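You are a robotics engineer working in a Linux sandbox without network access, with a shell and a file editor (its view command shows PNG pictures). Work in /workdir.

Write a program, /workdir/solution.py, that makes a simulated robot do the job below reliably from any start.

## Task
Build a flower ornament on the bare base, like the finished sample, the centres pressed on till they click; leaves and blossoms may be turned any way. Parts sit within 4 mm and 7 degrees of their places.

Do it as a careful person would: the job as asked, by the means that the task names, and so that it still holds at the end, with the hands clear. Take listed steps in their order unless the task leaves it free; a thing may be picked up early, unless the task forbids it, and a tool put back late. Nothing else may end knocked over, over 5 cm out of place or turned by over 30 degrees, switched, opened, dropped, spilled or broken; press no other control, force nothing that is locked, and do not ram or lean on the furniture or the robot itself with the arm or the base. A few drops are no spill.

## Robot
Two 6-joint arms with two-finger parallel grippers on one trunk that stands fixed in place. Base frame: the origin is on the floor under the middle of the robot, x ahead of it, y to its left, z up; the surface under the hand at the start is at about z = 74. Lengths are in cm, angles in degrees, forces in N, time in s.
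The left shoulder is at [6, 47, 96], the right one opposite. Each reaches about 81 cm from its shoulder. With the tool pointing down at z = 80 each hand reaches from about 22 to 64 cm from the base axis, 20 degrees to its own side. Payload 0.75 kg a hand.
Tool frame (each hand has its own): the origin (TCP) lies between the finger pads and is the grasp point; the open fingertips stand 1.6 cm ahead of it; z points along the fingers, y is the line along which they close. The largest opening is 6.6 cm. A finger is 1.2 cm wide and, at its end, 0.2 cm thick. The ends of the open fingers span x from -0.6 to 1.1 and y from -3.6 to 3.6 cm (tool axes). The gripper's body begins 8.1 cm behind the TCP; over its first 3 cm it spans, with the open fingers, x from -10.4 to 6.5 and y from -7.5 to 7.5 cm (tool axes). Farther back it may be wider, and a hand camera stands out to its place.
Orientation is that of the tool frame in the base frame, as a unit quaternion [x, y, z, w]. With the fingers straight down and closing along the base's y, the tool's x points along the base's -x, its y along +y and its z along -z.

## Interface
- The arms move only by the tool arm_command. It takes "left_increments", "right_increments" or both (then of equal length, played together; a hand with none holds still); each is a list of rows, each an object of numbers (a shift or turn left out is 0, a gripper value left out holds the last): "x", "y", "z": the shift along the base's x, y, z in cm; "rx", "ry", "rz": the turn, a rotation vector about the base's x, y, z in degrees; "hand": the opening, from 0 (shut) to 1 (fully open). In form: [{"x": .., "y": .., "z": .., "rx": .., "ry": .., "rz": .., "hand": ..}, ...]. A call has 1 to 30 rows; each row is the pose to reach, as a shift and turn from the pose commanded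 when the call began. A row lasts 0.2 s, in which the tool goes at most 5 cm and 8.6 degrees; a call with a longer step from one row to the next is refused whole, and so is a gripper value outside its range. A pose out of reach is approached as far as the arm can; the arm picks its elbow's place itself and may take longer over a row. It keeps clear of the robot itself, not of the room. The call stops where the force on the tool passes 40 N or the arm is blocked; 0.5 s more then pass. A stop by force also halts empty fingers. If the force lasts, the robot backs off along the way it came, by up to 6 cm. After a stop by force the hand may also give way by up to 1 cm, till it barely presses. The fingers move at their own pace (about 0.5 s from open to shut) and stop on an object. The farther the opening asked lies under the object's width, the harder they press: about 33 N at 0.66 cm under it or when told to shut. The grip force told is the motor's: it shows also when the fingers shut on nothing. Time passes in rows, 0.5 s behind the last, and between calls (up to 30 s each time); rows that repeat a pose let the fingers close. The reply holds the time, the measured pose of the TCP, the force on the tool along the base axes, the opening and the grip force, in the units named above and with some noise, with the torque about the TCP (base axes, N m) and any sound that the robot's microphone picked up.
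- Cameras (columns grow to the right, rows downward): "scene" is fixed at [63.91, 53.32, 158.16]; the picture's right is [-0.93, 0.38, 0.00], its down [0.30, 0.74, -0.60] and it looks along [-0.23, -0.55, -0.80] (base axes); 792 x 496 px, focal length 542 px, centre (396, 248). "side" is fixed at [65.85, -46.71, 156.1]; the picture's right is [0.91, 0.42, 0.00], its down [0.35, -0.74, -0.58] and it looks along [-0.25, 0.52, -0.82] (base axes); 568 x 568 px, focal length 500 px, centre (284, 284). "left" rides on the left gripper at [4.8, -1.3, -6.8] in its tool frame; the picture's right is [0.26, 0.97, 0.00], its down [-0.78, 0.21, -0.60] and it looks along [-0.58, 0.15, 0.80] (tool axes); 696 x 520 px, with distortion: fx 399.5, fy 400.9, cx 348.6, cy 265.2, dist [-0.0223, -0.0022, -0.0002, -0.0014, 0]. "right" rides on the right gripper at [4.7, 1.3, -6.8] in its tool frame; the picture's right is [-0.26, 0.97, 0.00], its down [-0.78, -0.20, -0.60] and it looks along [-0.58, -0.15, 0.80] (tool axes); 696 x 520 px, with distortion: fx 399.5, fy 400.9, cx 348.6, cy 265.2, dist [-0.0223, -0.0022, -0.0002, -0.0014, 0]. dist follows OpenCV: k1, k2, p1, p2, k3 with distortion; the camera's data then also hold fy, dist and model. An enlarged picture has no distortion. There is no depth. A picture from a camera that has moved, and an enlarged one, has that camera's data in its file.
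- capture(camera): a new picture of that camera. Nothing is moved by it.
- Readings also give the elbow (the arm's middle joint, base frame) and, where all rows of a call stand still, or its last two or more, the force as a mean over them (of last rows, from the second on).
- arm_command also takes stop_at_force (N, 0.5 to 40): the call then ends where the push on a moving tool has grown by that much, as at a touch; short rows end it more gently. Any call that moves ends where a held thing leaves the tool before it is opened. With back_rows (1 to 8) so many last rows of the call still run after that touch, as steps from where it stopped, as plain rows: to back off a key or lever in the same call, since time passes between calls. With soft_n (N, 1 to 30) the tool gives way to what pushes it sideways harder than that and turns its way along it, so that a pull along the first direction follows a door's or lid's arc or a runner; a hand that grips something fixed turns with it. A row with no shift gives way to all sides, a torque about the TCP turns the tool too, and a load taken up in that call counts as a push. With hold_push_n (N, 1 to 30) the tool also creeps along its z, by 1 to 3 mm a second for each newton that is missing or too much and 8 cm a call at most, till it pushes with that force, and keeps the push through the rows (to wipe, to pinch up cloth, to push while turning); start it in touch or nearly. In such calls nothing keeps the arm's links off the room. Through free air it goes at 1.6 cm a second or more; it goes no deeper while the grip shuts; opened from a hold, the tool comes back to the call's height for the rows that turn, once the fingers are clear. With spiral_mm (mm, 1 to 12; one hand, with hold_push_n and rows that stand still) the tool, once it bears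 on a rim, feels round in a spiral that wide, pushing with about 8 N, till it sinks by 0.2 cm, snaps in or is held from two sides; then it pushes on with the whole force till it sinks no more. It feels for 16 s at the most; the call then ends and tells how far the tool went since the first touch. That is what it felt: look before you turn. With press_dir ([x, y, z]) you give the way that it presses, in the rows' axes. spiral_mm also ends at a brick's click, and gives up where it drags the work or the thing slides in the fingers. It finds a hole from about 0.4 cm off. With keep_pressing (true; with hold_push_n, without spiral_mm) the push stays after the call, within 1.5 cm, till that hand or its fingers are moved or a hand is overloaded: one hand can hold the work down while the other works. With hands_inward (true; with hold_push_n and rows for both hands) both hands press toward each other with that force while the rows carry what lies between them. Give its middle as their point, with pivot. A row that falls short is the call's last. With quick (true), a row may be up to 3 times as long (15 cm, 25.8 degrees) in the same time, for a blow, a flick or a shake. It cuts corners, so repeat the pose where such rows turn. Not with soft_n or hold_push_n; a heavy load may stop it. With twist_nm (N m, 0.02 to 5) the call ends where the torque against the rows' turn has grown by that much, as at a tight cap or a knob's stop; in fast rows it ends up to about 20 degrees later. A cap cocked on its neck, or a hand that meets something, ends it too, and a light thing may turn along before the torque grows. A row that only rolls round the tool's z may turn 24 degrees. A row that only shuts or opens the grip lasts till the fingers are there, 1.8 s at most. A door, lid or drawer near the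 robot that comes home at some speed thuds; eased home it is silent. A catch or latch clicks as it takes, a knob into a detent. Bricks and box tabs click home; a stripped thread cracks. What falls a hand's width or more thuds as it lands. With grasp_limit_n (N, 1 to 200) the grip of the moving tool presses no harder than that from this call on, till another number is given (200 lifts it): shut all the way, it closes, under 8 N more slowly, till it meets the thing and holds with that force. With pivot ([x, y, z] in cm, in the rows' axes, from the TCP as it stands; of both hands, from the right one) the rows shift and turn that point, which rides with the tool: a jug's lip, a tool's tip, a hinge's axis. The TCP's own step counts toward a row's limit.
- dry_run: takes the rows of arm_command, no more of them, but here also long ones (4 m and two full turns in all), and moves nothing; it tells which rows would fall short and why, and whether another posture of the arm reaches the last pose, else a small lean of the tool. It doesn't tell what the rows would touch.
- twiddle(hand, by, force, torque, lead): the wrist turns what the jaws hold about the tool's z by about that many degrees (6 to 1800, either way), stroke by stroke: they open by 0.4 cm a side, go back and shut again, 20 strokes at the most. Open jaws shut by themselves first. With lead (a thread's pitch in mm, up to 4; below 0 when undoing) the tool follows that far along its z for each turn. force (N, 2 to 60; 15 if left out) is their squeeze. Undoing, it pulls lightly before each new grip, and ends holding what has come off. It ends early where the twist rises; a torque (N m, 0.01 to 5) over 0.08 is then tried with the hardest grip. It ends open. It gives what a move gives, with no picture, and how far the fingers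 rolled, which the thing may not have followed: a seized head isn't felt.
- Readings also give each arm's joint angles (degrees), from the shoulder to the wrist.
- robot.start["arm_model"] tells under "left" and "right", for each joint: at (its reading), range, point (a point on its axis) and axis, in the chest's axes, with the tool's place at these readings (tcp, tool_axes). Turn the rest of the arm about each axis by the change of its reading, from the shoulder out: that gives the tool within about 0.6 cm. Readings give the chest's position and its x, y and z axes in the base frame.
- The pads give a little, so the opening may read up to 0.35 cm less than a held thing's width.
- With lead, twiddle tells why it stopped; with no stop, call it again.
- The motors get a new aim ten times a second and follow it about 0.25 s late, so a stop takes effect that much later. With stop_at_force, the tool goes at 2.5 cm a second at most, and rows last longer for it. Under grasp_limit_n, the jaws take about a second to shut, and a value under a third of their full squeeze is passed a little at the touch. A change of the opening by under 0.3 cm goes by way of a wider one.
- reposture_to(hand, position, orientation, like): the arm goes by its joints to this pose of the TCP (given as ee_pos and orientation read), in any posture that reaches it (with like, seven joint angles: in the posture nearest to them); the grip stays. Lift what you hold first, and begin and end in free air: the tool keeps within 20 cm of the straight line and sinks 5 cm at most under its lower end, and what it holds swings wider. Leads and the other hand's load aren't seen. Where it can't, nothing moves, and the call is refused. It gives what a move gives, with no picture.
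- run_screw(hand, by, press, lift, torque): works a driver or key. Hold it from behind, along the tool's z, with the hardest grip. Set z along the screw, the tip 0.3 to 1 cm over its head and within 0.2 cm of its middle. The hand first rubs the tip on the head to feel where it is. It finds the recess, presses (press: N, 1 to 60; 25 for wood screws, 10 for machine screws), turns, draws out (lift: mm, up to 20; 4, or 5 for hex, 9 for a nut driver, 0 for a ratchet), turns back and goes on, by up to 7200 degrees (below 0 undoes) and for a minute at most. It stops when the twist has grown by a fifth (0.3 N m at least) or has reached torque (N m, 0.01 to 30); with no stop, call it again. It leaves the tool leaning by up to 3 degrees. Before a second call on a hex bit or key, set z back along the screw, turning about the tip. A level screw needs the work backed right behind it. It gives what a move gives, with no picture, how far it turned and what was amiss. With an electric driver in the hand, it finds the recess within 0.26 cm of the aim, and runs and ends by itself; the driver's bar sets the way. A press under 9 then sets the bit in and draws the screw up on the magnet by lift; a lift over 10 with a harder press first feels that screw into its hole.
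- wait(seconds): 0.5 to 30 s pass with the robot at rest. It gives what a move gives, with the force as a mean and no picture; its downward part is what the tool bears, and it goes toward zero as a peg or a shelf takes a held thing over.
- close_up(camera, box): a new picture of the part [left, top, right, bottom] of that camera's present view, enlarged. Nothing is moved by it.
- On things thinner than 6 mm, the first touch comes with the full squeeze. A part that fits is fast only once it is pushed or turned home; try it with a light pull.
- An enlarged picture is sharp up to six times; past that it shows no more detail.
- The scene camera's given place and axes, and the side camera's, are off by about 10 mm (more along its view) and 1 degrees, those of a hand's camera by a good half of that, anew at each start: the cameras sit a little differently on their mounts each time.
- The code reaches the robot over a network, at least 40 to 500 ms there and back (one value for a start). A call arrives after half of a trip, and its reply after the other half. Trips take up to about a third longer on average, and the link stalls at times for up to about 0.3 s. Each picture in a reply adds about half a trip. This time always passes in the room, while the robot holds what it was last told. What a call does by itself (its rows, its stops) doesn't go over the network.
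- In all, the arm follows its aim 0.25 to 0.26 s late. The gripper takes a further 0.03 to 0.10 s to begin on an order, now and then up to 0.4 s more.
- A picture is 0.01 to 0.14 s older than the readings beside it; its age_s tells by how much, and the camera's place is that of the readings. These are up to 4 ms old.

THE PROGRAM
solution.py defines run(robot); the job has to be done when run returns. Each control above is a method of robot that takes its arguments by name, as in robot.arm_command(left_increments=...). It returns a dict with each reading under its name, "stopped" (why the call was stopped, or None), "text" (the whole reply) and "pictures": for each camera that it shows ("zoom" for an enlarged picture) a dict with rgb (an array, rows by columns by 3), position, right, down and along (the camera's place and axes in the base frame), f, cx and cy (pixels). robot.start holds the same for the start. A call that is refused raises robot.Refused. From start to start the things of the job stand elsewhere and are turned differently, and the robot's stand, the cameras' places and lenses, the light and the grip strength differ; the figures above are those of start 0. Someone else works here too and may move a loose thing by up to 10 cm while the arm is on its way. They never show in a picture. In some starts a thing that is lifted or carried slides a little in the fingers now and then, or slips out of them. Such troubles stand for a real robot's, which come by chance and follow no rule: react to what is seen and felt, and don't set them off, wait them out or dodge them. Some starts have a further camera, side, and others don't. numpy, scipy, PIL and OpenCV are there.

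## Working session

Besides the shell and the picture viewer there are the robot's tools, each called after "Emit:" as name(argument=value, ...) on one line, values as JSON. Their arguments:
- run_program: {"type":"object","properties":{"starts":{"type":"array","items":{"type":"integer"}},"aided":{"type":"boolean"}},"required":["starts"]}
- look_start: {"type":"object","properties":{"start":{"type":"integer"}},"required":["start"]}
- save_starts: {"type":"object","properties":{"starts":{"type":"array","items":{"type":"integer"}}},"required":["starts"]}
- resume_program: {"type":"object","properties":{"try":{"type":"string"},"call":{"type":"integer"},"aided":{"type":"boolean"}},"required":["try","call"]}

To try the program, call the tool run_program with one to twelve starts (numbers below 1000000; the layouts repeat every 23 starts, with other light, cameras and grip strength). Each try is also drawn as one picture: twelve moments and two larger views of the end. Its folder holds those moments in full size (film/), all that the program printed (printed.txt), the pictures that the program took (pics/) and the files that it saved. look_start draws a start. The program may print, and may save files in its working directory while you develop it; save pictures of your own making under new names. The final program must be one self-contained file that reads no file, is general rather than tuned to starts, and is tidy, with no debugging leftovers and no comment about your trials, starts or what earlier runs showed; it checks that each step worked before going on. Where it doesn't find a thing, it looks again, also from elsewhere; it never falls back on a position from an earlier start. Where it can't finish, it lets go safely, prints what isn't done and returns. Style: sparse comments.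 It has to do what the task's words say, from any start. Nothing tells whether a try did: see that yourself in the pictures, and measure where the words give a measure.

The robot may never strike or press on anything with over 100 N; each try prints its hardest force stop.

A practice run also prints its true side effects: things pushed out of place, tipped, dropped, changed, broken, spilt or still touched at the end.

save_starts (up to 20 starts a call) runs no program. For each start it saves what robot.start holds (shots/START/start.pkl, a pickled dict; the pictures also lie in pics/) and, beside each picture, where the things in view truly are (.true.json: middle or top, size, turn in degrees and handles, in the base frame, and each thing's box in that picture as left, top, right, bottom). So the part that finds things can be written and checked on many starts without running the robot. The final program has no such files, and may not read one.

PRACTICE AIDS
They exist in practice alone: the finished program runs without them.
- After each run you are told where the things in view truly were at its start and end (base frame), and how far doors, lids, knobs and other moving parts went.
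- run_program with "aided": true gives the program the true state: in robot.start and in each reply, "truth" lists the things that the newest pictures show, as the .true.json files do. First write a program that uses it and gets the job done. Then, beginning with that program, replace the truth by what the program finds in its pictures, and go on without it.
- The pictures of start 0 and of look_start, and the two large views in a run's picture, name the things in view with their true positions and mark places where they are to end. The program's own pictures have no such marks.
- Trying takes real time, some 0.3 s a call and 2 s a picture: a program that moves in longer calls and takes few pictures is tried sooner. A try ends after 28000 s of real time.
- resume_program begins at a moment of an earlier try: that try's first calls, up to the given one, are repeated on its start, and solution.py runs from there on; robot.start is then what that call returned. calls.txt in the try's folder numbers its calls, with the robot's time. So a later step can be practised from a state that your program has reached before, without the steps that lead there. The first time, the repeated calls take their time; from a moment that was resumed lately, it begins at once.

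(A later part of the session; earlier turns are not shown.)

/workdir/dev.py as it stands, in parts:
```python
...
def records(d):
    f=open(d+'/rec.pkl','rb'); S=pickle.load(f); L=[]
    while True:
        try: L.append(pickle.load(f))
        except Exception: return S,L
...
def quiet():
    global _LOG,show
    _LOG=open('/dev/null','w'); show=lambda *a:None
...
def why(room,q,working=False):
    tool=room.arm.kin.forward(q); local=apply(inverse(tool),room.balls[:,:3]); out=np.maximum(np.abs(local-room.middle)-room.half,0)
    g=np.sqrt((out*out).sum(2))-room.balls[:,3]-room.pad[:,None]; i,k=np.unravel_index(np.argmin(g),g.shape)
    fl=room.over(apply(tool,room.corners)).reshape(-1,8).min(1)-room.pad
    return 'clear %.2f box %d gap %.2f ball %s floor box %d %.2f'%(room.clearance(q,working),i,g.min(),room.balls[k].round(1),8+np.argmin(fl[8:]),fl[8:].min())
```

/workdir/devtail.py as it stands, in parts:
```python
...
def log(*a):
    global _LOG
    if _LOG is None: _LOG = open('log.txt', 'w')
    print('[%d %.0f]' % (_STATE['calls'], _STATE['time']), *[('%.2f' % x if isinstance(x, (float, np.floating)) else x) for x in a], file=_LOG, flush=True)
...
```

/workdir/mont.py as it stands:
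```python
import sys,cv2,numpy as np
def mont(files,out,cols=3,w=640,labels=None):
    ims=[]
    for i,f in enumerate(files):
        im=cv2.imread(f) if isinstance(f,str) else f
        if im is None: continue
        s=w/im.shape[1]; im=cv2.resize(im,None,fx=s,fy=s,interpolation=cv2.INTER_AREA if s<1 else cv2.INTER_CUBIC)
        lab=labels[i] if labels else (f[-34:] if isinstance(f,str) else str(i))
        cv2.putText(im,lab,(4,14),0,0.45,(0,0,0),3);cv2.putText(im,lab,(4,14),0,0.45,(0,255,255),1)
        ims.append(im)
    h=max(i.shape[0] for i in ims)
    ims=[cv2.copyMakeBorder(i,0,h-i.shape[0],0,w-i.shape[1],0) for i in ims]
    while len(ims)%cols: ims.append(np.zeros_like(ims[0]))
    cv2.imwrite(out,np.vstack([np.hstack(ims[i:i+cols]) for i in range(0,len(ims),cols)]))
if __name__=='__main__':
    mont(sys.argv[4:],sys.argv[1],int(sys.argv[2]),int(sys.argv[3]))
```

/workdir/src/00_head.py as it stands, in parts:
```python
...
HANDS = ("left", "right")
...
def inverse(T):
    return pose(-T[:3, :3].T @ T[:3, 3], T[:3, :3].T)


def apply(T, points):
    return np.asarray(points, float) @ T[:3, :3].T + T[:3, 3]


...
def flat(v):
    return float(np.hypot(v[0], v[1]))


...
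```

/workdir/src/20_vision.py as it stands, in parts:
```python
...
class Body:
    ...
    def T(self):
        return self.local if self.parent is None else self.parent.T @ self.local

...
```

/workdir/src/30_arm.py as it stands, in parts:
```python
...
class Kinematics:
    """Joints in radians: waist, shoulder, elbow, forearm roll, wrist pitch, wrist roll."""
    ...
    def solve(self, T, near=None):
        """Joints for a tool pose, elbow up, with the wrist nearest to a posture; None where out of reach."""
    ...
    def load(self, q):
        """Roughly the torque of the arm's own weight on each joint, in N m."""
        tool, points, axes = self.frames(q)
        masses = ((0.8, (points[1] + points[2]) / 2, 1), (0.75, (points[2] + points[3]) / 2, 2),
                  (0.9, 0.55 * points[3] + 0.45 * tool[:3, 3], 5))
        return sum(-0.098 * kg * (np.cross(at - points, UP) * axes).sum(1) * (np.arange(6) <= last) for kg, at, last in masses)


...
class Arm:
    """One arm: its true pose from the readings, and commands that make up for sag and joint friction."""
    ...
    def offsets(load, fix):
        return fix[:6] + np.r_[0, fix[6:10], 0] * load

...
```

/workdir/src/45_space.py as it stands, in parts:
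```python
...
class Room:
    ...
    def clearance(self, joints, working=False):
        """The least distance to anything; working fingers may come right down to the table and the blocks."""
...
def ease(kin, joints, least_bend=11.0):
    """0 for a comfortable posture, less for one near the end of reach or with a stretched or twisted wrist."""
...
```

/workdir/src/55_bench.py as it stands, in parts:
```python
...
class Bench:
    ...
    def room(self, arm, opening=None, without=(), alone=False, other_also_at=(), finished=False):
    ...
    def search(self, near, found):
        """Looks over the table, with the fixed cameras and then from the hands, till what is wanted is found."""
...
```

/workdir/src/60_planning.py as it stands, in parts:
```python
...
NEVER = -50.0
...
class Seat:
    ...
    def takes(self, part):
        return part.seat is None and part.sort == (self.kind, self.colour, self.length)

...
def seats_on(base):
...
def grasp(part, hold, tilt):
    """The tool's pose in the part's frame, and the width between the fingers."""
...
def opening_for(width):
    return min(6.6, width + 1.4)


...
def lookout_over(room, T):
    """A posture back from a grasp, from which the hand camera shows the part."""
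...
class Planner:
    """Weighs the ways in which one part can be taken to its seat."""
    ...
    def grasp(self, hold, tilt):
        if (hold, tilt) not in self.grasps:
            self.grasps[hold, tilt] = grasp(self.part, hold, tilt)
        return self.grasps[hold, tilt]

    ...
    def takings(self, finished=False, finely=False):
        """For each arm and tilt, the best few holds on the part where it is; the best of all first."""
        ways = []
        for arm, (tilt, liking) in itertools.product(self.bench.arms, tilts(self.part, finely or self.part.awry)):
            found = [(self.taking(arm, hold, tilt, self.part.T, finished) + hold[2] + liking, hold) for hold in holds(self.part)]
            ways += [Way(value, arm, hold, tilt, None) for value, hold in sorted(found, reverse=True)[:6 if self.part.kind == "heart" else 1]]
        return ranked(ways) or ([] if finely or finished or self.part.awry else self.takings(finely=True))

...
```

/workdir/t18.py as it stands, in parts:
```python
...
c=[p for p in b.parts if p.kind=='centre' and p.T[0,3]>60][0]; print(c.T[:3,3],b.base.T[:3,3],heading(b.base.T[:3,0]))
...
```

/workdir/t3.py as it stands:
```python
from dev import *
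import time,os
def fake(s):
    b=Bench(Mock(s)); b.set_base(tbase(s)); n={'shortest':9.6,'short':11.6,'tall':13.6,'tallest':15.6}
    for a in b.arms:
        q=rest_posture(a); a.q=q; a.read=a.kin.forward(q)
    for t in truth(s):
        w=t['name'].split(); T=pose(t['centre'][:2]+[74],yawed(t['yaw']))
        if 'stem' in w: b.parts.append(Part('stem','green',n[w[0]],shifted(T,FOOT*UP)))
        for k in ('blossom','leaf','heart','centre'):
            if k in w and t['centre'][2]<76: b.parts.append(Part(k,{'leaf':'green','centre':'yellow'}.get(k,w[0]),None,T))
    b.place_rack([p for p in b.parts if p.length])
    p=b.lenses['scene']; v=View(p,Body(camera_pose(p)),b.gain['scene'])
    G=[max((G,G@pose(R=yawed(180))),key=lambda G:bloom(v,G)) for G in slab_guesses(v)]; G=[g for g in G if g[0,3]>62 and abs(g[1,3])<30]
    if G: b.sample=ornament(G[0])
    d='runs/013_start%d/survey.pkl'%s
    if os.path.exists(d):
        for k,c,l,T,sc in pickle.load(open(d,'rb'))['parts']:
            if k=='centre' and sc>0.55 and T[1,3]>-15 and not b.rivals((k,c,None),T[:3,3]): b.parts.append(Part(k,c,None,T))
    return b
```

View /workdir/o.png

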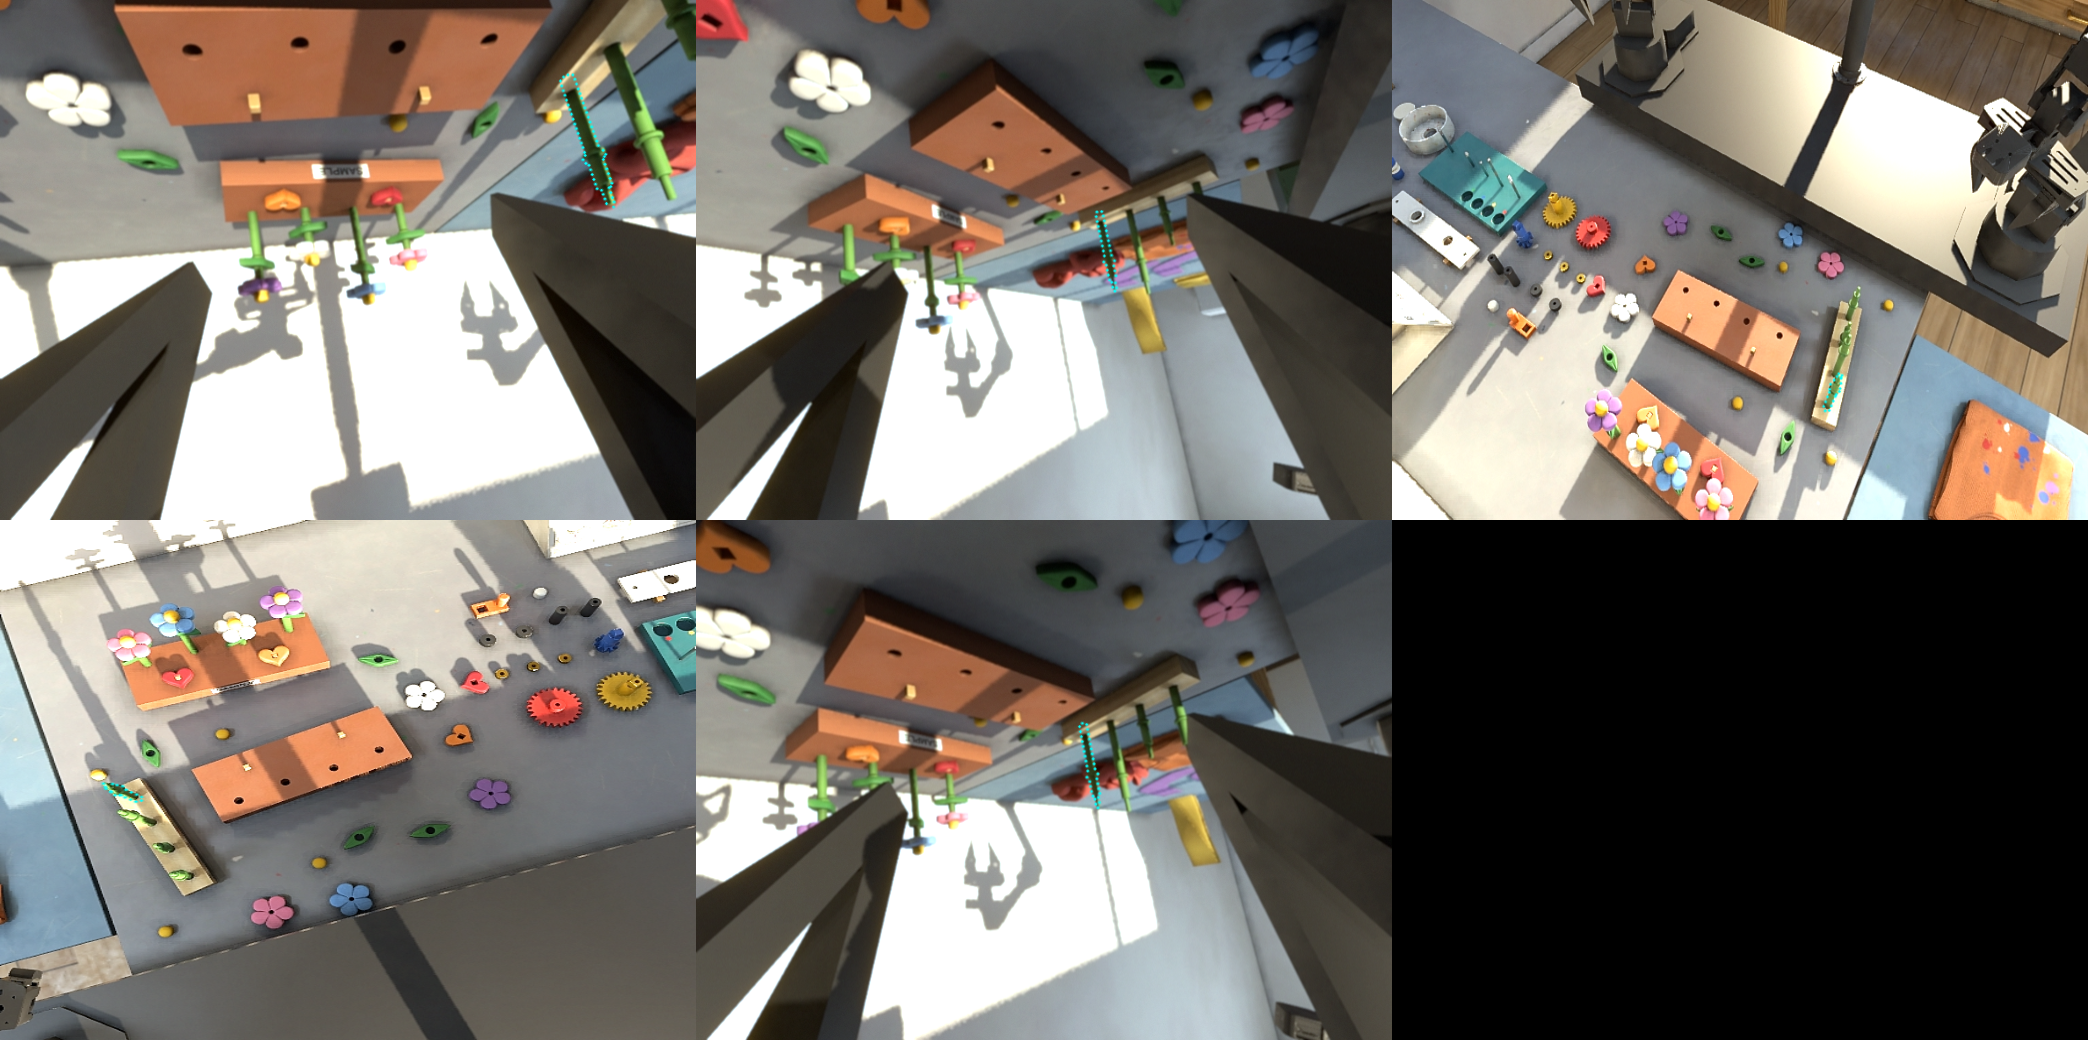

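```bash
cd /workdir && python3 - <<'E'
import re,glob,numpy as np
A=[]
for d in sorted(glob.glob('runs/02[0-3]_*')):
    for l in open(d+'/log.txt'):
        m=re.search(r'locate (\w+) \[[^\]]*\] \S+ (\S+).*anchor \[([^\]]*)\]',l)
        if m and float(m[2])>0.55:
            a=np.array(m[3].split(),float); A.append(np.linalg.norm(a))
            if A[-1]>0.6: print(d,l.strip())
print(np.percentile(A,[50,90,99]))
E
grep -h "dip 0\.[56]" runs/02[23]_*/log.txt | python3 -c "
import sys,re,numpy as np
R=[]
for l in sys.stdin:
    m=re.search(r'dip (\S+) \[([^\]]*)\]',l); a=np.array(m[2].split(),float); R.append((a[2]-float(m[1]),np.hypot(*a[:2])))
R=np.array(R); print(len(R),np.percentile(R[:,0],[1,10,50,90,99,99.7,100]),np.percentile(R[:,1],[50,90,99,100]))"
grep -n -B12 -A3 "  !.*force\|  !.*Force\|  !.*40 N" runs/022_start12/log.txt | cut -c1-220 | head -60
```

```text
runs/022_start12 [379 782]   locate stem [42.29 26.97 75.17] 0.00 1.00 19.26 0.71 lean 0.23 anchor [ 0.89 -0.02  1.36]
runs/022_start12 [381 786]   locate stem [42.27 26.95 75.18] 0.00 0.99 15.57 0.57 lean 0.26 anchor [ 0.9  -0.02  1.38]
[0.10464197 0.24166092 0.42591079]
852 [-0.4498 -0.159   0.02    0.219   1.32    1.38    1.48  ] [0.13453624 0.32756679 0.67641276 1.02941731]
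536-[477 961]   dip 0.65 [-0.43 -0.62  2.  ] trim [-0.57  0.3  -0.7 ] [-1.3  2.6 12. ]
537-[478 961]   sight scene [ 0.84 15.3 ] 2.59 [0.96] [27.48] True off [ 0.24 -0.44  4.18] hand [ 0.59  0.09  0.01  0.63 -3.69  1.01] lean [0. 0.]
538-[479 961]   sight right [ 0.93 24.39] 5.85 [0.73] [43.17] True off [ 0.19 -0.21  4.04] hand [ 0.59  0.22 -0.01  1.46 -3.64 -3.18] lean [0. 0.]
539-[480 965]   dip 0.50 [-0.22 -0.58  1.98] trim [-0.7   0.38 -0.7 ] [-2.4  4.6 18.1]
540-[481 968]   dip -0.50 [-0.32 -0.72  2.01] trim [-0.7   0.38 -0.7 ] [-1.8  2.8 24.8]
541-[482 970]   dip 0.60 [ 0.05 -0.3   1.96] trim [-0.7   0.34 -0.7 ] [-2.1  3.4 18.7]
542-[483 970]   sight scene [ 0.86 16.09] 3.07 [0.97] [27.91] True off [ 0.24 -0.59  4.2 ] hand [ 0.17 -0.22  0.02 -1.03 -1.2   0.71] lean [0. 0.]
543-[484 970]   sight right [ 0.75 23.96] 5.71 [0.74] [42.79] True off [ 0.15 -0.07  3.89] hand [ 0.23  0.11 -0.04  0.68 -1.44  1.98] lean [0. 0.]
544-[485 974]   dip 0.50 [0.39 0.4  0.06] trim [-0.46  0.15 -0.46] [-1.6  1.1  5.8]
545-[486 977]   dip -0.50 [ 0.11  0.09 -0.37] trim [-0.46  0.15 -0.46] [-0.9  1.2  7.9]
546-[487 979]   dip -1.57 [-0.23 -0.19 -0.39] trim [-0.46  0.15 -0.46] [-2.   1.7 15.2]
547-[488 981] FAILED the 13.6 cm stem can't be put on as it is held
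548:[492 995]   ! left stopped in row 13 (left hand): the force on the tool passed its limit at 43 N (the readings are from after the stop); the commanded pose is now the measured one stopped in row 13 (left hand): the f
549-[492 995] FAILED the left arm was stopped: stopped in row 13 (left hand): the force on the tool passed its limit at 43 N (the readings are from after the stop); the commanded pose is now the measured one
550-[493 996]   ! left None stops so far: 1, the hardest at 43 N 0.00
551-[511 1037]   stem [47.25 27.75 74.  ] 13.60 [47.29 27.72] 0.96 3
```

```bash
cd /workdir && cat t18.py; cat t19.py; python3 t19.py 2>&1 | tail -60; grep -h -B4 -A3 "askew" runs/02[0-3]_*/log.txt | grep -E "MOVE|askew|at part" | cut -c1-200 | head -60
```

```text
from dev import *
b,seats=pickle.load(open('s023_135.pkl','rb'))
b.arms[0].held=None
c=[p for p in b.parts if p.kind=='centre' and p.T[0,3]>60][0]; print(c.T[:3,3],b.base.T[:3,3],heading(b.base.T[:3,0]))
for a in b.arms:
    room=b.room(a,3.3,[c],alone=True); res=[]
    for az in range(0,360,3):
        for tilt in range(20,60):
            ins,w=grasp(c,(az,0,0),tilt); q=a.kin.solve(c.T@ins)
            if ease(a.kin,q)>NEVER: res.append((room.clearance(q,True),az,tilt,ease(a.kin,q),q))
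    for r in sorted(res,key=lambda r:-r[0])[:8]: print(a.hand,r[1:4],np.degrees(r[4][:3]),why(room,r[4],True))
import glob,re,collections
st=collections.defaultdict(list)
for f in sorted(glob.glob('runs/02[0-3]_*/log.txt')):
    L=open(f).read().replace('np.float64','').splitlines(); cur=None
    for l in L:
        m=re.search(r'MOVE the \w+ (leaf|heart|centre|blossom) \[.*?\] (\S+) (\w+) \((-?\d+), .*?\) (-?\d+) to',l)
        if m: cur=(m[1],int(m[4]),int(m[5])); continue
        if 'MOVE' in l: cur=None
        if cur and ('  hold ' in l or 'askew' in l or 'not in the fingers' in l or 'left the tool' in l):
            k,a,t=cur; ok='  hold ' in l
            key=(k, abs((a+90)%180-90) if k in('leaf','heart') else 0)
            st[key].append(('' if ok else '!')+str(t)); cur=None
for k in sorted(st): print(k,len(st[k]),' '.join(sorted(st[k],key=lambda s:int(s.strip('!')))))
('blossom', 0) 92 19 19 19 19 26 26 26 26 26 26 26 26 26 26 26 26 26 26 26 26 26 26 26 26 26 26 26 26 26 26 26 26 26 26 26 26 26 26 !26 26 26 26 26 26 26 26 26 26 26 26 26 26 32 32 32 32 32 32 32 32 !32 32 32 32 32 32 32 32 32 32 32 32 32 32 32 !32 32 37 37 37 37 37 37 37 37 40 42 42 42 42 42 48
('centre', 0) 98 19 19 19 19 19 19 26 26 26 26 26 26 26 26 26 26 26 26 26 26 26 26 26 26 26 26 26 26 26 26 26 26 26 26 26 26 26 26 26 26 26 26 26 26 26 26 26 26 26 26 26 32 32 32 32 32 32 32 32 32 32 32 32 32 32 32 32 32 37 37 37 37 37 37 37 37 37 37 37 40 42 42 42 42 42 !42 42 42 42 48 48 48 48 48 48 !48 48 !51
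('heart', 16) 1 32
('heart', 28) 1 26
('heart', 42) 17 19 26 26 26 26 26 26 26 32 32 37 37 37 37 42 42 42
('heart', 79) 3 32 32 !40
('heart', 90) 37 0 10 10 10 19 19 19 19 19 19 19 19 19 19 19 26 26 26 26 26 26 26 26 26 26 26 26 26 26 26 26 26 26 26 26 37 48
('leaf', 0) 75 10 19 19 19 19 19 19 19 19 19 19 19 19 19 19 19 19 19 19 19 26 26 26 26 26 26 26 26 26 26 26 26 26 26 26 26 26 26 26 26 26 26 26 26 26 26 26 26 26 26 26 26 26 26 26 26 26 32 32 32 32 32 32 32 32 32 32 32 37 37 37 42 42 48 48
('leaf', 14) 13 10 19 26 26 32 32 32 32 32 37 37 42 52
('leaf', 27) 11 10 32 32 !32 32 37 !37 37 42 48 48
('leaf', 40) 3 32 !37 48
('leaf', 50) 1 !37
('leaf', 55) 1 !48
('leaf', 70) 1 !48
('leaf', 77) 1 !26
('leaf', 90) 7 19 19 !26 26 32 37 37
[112 202] MOVE the green leaf [66.62 -7.28 74.  ] -4.73 right (110, 0.0, -2.2) 48 to [ 28. -19.  74.]
[118 223]   at part [-0.02 -0.18 -0.1 ]
[119 225]   askew 3.45
[121 228] MOVE the green leaf [66.48 -7.25 73.98] -5.47 right (110, 0.0, -2.2) 48 to [ 28. -19.  74.]
[85 193] MOVE the green leaf [63.08  7.88 73.99] -4.29 left (40, 0.0, -1.3) 37 to [24.  1. 74.]
[92 211]   at part [-0.16  0.02 -0.17]
[93 215]   askew 0.02
[95 219] MOVE the green leaf [62.88  7.94 73.97] -4.76 left (27, 0.0, -0.7) 32 to [24.  1. 74.]
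[94 180] MOVE the green leaf [66.35 -7.34 73.99] -4.78 right (125, 0.0, -2.2) 48 to [ 28. -19.  74.]
[102 200]   at part [0.1  0.02 0.31]
[103 204]   askew 1.49
[105 206] MOVE the green leaf [66.41 -7.34 73.97] -5.49 right (125, 0.0, -2.2) 48 to [ 28. -19.  74.]
```

```bash
cd /workdir && for d in runs/02[23]_*; do echo "$d: $(tail -1 $d/printed.txt | cut -c1-200) | $(grep -c 'Trying again' $d/printed.txt)"; done; for s in 21 7; do grep -E "MOVE|FAILED|NO WAY|  !|askew" runs/022_start$s/log.txt | cut -c1-170 | sed 's/np.float64//g' | grep -B1 -E "FAILED|NO WAY|askew"; done
```

```text
runs/022_start11: Not done: the 13.6 cm stem, the leaf on the 13.6 cm stem, the blossom on the 13.6 cm stem, the centre on the 13.6 cm stem. | 19
runs/022_start12: Not done: the 15.6 cm stem, the leaf on the 15.6 cm stem, the blossom on the 15.6 cm stem, the centre on the 15.6 cm stem. | 5
runs/022_start13: The ornament is finished. | 1
runs/022_start14: The ornament is finished. | 1
runs/022_start15: The ornament is finished. | 1
runs/022_start16: The ornament is finished. | 1
runs/022_start17: The ornament is finished. | 1
runs/022_start18: The ornament is finished. | 1
runs/022_start20: Not done: the centre on the 15.6 cm stem. | 4
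runs/022_start21: Not done: the red heart. | 5
runs/022_start22: Not done: the blossom on the 13.6 cm stem, the centre on the 13.6 cm stem. | 4
runs/022_start7: The ornament is finished. | 0
runs/023_start20: Not done: the centre on the 13.6 cm stem. | 22
[46 83] MOVE the red heart [62.58 -2.35 73.97] -4.71 right (-79, (-0.64), -0.6) 40 to [ 34. -12.  74.]
[54 128] FAILED the red heart is not in the fingers
[56 132] NO WAY the red heart [array([64.82, -1.26, 74.  ])]
--
[85 193] MOVE the green leaf [63.08  7.88 73.99] -4.29 left (40, 0.0, -1.3) 37 to [24.  1. 74.]
[93 215]   askew 0.02
[95 219] FAILED the green leaf did not come to rest between the fingers
--
[268 559] MOVE the yellow centre [23.14 19.33 74.  ] -0.67 left (156, 0.0, 0.0) 42 to the centre on the 9.6 cm stem
[275 579] FAILED the yellow centre is not in the fingers
--
[410 826] MOVE the 13.6 cm stem [54.02 18.92 74.81] -1.25 left (252, 0.0, 0.0) 55 to the 13.6 cm stem
[438 881] FAILED in insertion out of reach
[439 883] FAILED out of reach
--
[711 1425]   ! left None heard: snap 1.79
[717 1431] NO WAY the red heart [array([64.82, -1.26, 74.  ])]
[717 1431] NO WAY the red heart [array([64.82, -1.26, 74.  ])]
```

```bash
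cd /workdir && cat > t26.py <<'E'
from t3 import *
import dev
dev.quiet()
ims={}
for s in map(int,sys.argv[1:]):
    b=fake(s); seats=seats_on(b.base); hard=[]
    for p in b.parts:
        if p.length: continue
        seat=next(x for x in seats if x.takes(p)); W=Planner(b,p,seat).takings()
        if not W or W[0].merit<-1.8:
            w=W[0] if W else None
            if w:
                ins,wd=grasp(p,w.hold,w.tilt); room=b.room(w.arm,opening_for(wd),[p],alone=True); q=w.arm.kin.solve(p.T@ins)
            print(s,p,p.T[:2,3].round(1),'in base',apply(inverse(b.base.T),p.T[:3,3])[:2].round(1),'far %.1f'%min(flat(p.T[:3,3]-a.kin.shoulder) for a in b.arms),
              w and ('%.1f %s hold %d %.1f tilt %d ease %.1f gap %.2f'%(w.merit,w.arm.hand,w.hold[0],w.hold[2],w.tilt,ease(w.arm.kin,q),room.clearance(q,True))),flush=True)
E
(python3 t26.py 0 1 2 3 4 5 6 7 8 9 10 11 > a.txt & python3 t26.py 12 13 14 15 16 17 18 19 20 21 22 > b.txt; wait); cat a.txt b.txt
```

```text
1 the green leaf [64.3  9.7] in base [-4.  12.2] far 69.2 -2.4 left hold 140 -1.3 tilt 32 ease -1.0 gap 1.29
4 the white blossom [65.8 -7.2] in base [ 7.3 15.2] far 71.8 -2.5 right hold 36 0.0 tilt 38 ease -1.2 gap 0.56
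5 the green leaf [65.9 10.8] in base [-19.5  15.4] far 70.0 -2.3 left hold 27 -0.7 tilt 42 ease -1.0 gap 1.10
5 the orange heart [63.6 -5.5] in base [-3.3 12.9] far 71.0 -2.3 right hold 124 -0.8 tilt 37 ease -0.8 gap 0.81
6 the yellow centre [56.   8.3] in base [-14.2   9.4] far 63.3 None
7 the green leaf [63. -6.] in base [-6.2 10.5] far 70.2 -4.6 right hold 270 -1.5 tilt 37 ease -0.9 gap 0.25
7 the yellow centre [57.3  6. ] in base [-18.3   5. ] far 65.7 None
9 the yellow centre [58.9  1. ] in base [-6.3 10.3] far 70.2 -2.8 left hold 336 0.0 tilt 37 ease -0.6 gap 0.26
10 the green leaf [61.3  5.7] in base [-0.7 13.7] far 69.0 -1.8 left hold 14 -0.1 tilt 42 ease -1.1 gap 1.48
11 the green leaf [68.7 12.5] in base [-18.2  13. ] far 71.6 -3.5 left hold 70 -2.2 tilt 42 ease -0.7 gap 1.71
16 the red heart [61.5 -7.5] in base [ 7.  10.2] far 68.1 -2.0 right hold 79 -0.6 tilt 32 ease -0.9 gap 0.84
17 the orange heart [61.  7.] in base [-8.1 10.4] far 68.0 -3.5 left hold -16 -2.0 tilt 32 ease -0.6 gap 0.62
20 the green leaf [61.3 18.2] in base [-16.9  12. ] far 62.4 -2.8 left hold 346 -0.1 tilt 10 ease -1.5 gap 0.64
20 the green leaf [66.5 -7.7] in base [ 9.2 15.8] far 72.1 -4.0 right hold 305 -2.2 tilt 48 ease -0.8 gap 1.47
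21 the green leaf [63.4  7.9] in base [-8.4 12.1] far 69.4 -3.3 left hold 220 -1.3 tilt 37 ease -0.8 gap 0.56
21 the green leaf [ 65.  -11.2] in base [10.7 13.7] far 69.0 -2.7 right hold 90 -1.5 tilt 32 ease -1.1 gap 1.29
21 the red heart [63.1 -2.3] in base [ 1.8 11.8] far 72.5 -4.6 right hold -79 -0.6 tilt 42 ease -1.0 gap 0.11
22 the green leaf [ 64.3 -11.7] in base [ 1.2 13. ] far 68.1 -2.1 right hold 40 -1.3 tilt 32 ease -0.7 gap 1.29
22 the yellow centre [64.3 -4.7] in base [-5.8 13. ] far 72.0 -3.1 right hold 72 0.0 tilt 40 ease -1.1 gap 0.36
```

```bash
cd /workdir && grep -h "part the yellow centre" runs/020_start6/log.txt runs/022_start7/log.txt runs/023_start20/log.txt; grep -h "MOVE the yellow" runs/020_start6/log.txt runs/022_start7/log.txt | cut -c1-150; python3 t18.py; cat > t27.py <<'E'
from t3 import *
import dev
dev.quiet()
for s,xy in ((6,(56,8.3)),(7,(57.3,6))):
    b=fake(s); c=min(b.parts,key=lambda p:flat(p.T[:2,3]-xy)); print(s,c,[(str(p),p.T[:2,3].round(1).tolist()) for p in b.parts if flat(p.T[:2,3]-xy)<9])
    for a in b.arms:
        room=b.room(a,3.3,[c],alone=True); res=[]
        for az in range(0,360,6):
            for tilt in range(-10,60,2):
                ins,w=grasp(c,(az,0,0),tilt); q=a.kin.solve(c.T@ins)
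                if ease(a.kin,q)>NEVER: res.append((room.clearance(q,True),az,tilt,ease(a.kin,q),q,lookout_over(room,c.T@ins) is not None))
        for r in sorted(res,key=lambda r:-r[0])[:3]: print(a.hand,r[1:4],np.degrees(r[4][:3]),why(room,r[4],True),r[5])
E
python3 t27.py
```

```text
[48 76] part the yellow centre [37.41 11.19] 3.71 1.00
[48 76] part the yellow centre [56.07  8.27] 7.23 0.95
[48 76] part the yellow centre [56.86  2.05] -11.07 0.92
[48 76] part the yellow centre [19.16  1.08] -0.13 0.84
[45 75] part the yellow centre [63.61 11.1 ] -0.00 0.95
[45 75] part the yellow centre [57.25  5.96] 0.00 0.97
[45 75] part the yellow centre [58.87 19.16] 0.00 1.00
[45 75] part the yellow centre [27.01  4.71] 0.00 1.00
[45 75] part the yellow centre [40.83  0.94] -0.00 0.98
[45 75] part the yellow centre [47.34 28.87] -0.00 1.00
[45 75] part the yellow centre [63.16  2.79] -0.00 0.88
[45 75] part the yellow centre [26.29 27.84] 0.00 0.84
[98 182] MOVE the yellow centre [56.86  2.05 74.  ] -3.22 left (0, 0.0, 0.0) 32 to [31. -8. 74.]
[202 375] MOVE the yellow centre [31.14 -8.24 74.  ] -0.01 right (348, 0.0, 0.0) 26 to the centre on the 9.6 cm stem
[305 551] MOVE the yellow centre [37.41 11.19 73.99] -0.08 left (24, 0.0, 0.0) 26 to the centre on the 11.6 cm stem
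[421 784] MOVE the yellow centre [19.16  1.08 74.  ] -0.41 right (180, 0.0, 0.0) 37 to the centre on the 13.6 cm stem
[563 1034] MOVE the yellow centre [56.07  8.27 74.01] -4.03 left (264, 0.0, 0.0) 19 to [36.  4. 74.]
[578 1064] MOVE the yellow centre [36.04  3.85 74.  ] -0.05 right (84, 0.0, 0.0) 26 to the centre on the 15.6 cm stem
[214 426] MOVE the yellow centre [27.01  4.71 73.98] -0.03 right (96, 0.0, 0.0) 26 to the centre on the 9.6 cm stem
[344 670] MOVE the yellow centre [63.61 11.1  73.99] -0.69 left (312, 0.0, 0.0) 42 to the centre on the 11.6 cm stem
[471 918] MOVE the yellow centre [58.87 19.16 73.98] -2.21 left (0, 0.0, 0.0) 26 to [37.  0. 74.]
[484 953] MOVE the yellow centre [37.04 -0.07 74.  ] -0.01 right (144, 0.0, 0.0) 26 to the centre on the 13.6 cm stem
[660 1280] MOVE the yellow centre [57.25  5.96 73.99] -2.52 left (324, 0.0, 0.0) 26 to [37.  0. 74.]
[675 1311] MOVE the yellow centre [36.92 -0.   74.  ] -0.05 right (120, 0.0, 0.0) 26 to the centre on the 15.6 cm stem
[63.16  2.79 73.99] [50.4  0.9 74. ] -86.9766478223099
left (327, 42, np.float64(-0.9688952643161807)) [38.85 69.19 40.07] clear 0.03 box 19 gap 0.26 ball [55.4  7.  77.   0. ] floor box 19 0.03
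left (324, 42, np.float64(-0.9344442619831889)) [38.14 69.   40.45] clear 0.03 box 19 gap 0.21 ball [55.3  8.2 77.   0. ] floor box 19 0.03
left (330, 42, np.float64(-1.0382987522197178)) [39.55 69.55 39.32] clear 0.03 box 19 gap 0.38 ball [55.4  7.  77.   0. ] floor box 19 0.03
left (321, 42, np.float64(-0.9320674835701604)) [37.42 68.99 40.47] clear 0.03 box 19 gap 0.05 ball [55.3  8.2 77.   0. ] floor box 19 0.03
left (318, 42, np.float64(-0.9615696654681853)) [36.72 69.15 40.15] clear 0.03 box 19 gap 0.05 ball [55.3  8.2 77.   0. ] floor box 19 0.03
left (327, 43, np.float64(-0.8028013879349454)) [38.87 68.51 41.97] clear -0.13 box 19 gap 0.15 ball [55.4  7.  77.   0. ] floor box 19 -0.13
left (324, 43, np.float64(-0.7726042862664138)) [38.15 68.33 42.33] clear -0.13 box 19 gap 0.06 ball [55.3  8.2 77.   0. ] floor box 19 -0.13
left (330, 43, np.float64(-0.8636075771585923)) [39.59 68.85 41.25] clear -0.13 box 19 gap 0.28 ball [55.4  7.  77.   0. ] floor box 19 -0.13
6 the yellow centre [('the 15.6 cm stem', [53.7, 14.0]), ('the 13.6 cm stem', [59.1, 13.9]), ('the yellow centre', [56.0, 8.3]), ('the yellow centre', [56.9, 2.0])]
left (30, 32, np.float64(-1.0909500053763517)) [47.   67.44 39.46] clear -0.22 box 14 gap -0.22 ball [48.3 14.  82.9  0.6] floor box 8 0.74 True
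left (30, 38, np.float64(-0.8103946264475448)) [48.73 66.66 43.46] clear -0.22 box 14 gap -0.22 ball [48.3 14.  82.9  0.6] floor box 10 0.56 True
left (30, 36, np.float64(-0.8829354488028326)) [48.16 66.82 42.28] clear -0.22 box 14 gap -0.22 ball [48.3 14.  82.9  0.6] floor box 8 0.68 True
7 the yellow centre [('the 13.6 cm stem', [51.1, 9.4]), ('the yellow centre', [63.7, 11.1]), ('the yellow centre', [57.3, 6.0])]
left (264, 46, np.float64(-0.8869248526839384)) [26.75 68.55 43.5 ] clear -0.38 box 9 gap -0.10 ball [54.   9.3 77.   0. ] floor box 9 -0.38 True
left (264, 48, np.float64(-0.8297041890111965)) [26.28 68.55 44.59] clear -0.38 box 9 gap -0.10 ball [54.   9.3 77.   0. ] floor box 9 -0.38 True
left (264, 44, np.float64(-0.9629184096938489)) [27.23 68.65 42.25] clear -0.38 box 14 gap -0.38 ball [51.1  9.4 83.4  0.9] floor box 9 -0.38 True
right (42, 50, np.float64(-1.1775200765931628)) [45.84 69.46 43.8 ] clear -1.35 box 6 gap -0.10 ball [53.9  6.9 77.   0. ] floor box 19 -1.35 True
right (48, 52, np.float64(-1.2037302235276555)) [44.12 69.15 45.64] clear -1.70 box 9 gap -0.10 ball [56.5  1.7 77.   0. ] floor box 19 -1.70 True
right (42, 52, np.float64(-1.3221684054247516)) [45.83 68.76 46.45] clear -1.70 box 6 gap -0.10 ball [53.9  6.9 77.   0. ] floor box 19 -1.70 True
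```

```bash
cd /workdir && cat > t28.py <<'E'
from dev import *
import re
for d in sorted(glob.glob('runs/02[0-3]_*')):
    S,L=records(d); fx=re.findall(r'\] fix \[([^\]]*)\]',open(d+'/log.txt').read())
    if len(fx)<2: continue
    for k,h in enumerate(HANDS):
        kin=Kinematics(S['arm_model'][h],np.array(S['chest position'])); f=np.radians(np.array(fx[k].split(),float))
        Q=[(np.radians(r[h+'_joint angles'])[kin.real],i,r['text']) for i,(n,kw,r) in enumerate(L) if n=='arm_command' and h+'_increments' in kw]
        q,i,tx=max(Q,key=lambda a:a[0][1]); off=Arm.offsets(kin.load(q),f)
        if np.degrees(q[1]+max(off[1],0))>68: print(d,h,i+1,'read %.1f true %.1f load %.1f'%(np.degrees(q[1]),np.degrees(q[1]+off[1]),kin.load(q)[1]),[l for l in tx.splitlines() if 'reach' in l or 'short' in l or 'limit' in l])
E
python3 t28.py; sed -n '/MOVE the red heart/,/NO WAY/p' runs/022_start21/log.txt | head -12 | cut -c1-200
```

```text
runs/020_start10 left 51 read 69.0 true 69.4 load 10.0 []
runs/020_start5 left 560 read 70.2 true 70.1 load 9.6 []
runs/020_start5 right 73 read 68.1 true 68.0 load 10.0 []
runs/020_start6 left 106 read 70.5 true 70.9 load 10.0 []
runs/022_start11 right 276 read 69.1 true 69.4 load 10.0 []
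runs/022_start16 right 152 read 70.4 true 70.5 load 10.2 []
runs/022_start17 right 473 read 70.8 true 71.1 load 9.9 []
runs/022_start20 right 128 read 69.6 true 69.7 load 10.1 []
runs/022_start21 right 52 read 69.5 true 69.9 load 10.1 []
runs/022_start22 right 148 read 68.9 true 69.4 load 10.0 []
runs/023_start20 right 113 read 70.6 true 70.7 load 10.2 []
[46 83] MOVE the red heart [62.58 -2.35 73.97] -4.71 right (-79, np.float64(-0.64), -0.6) 40 to [ 34. -12.  74.]
[48 117]   locate heart [62.55 -2.23 73.96] 104.65 0.95 14.27 0.95 lean 0.08 anchor [-0.08 -0.01 -0.11]
[50 120]   locate heart [62.53 -2.24 73.96] 104.36 0.95 15.70 0.95 lean 0.10 anchor [-0.09 -0.01 -0.11]
[52 125]   at part [-0.18  0.04 -0.11]
[54 128] FAILED the red heart is not in the fingers
[56 132]   spot the red heart [64.87 -1.35 74.57] 28.02 0.15 17.47 0.93
[56 132] NO WAY the red heart [array([64.82, -1.26, 74.  ])]
```

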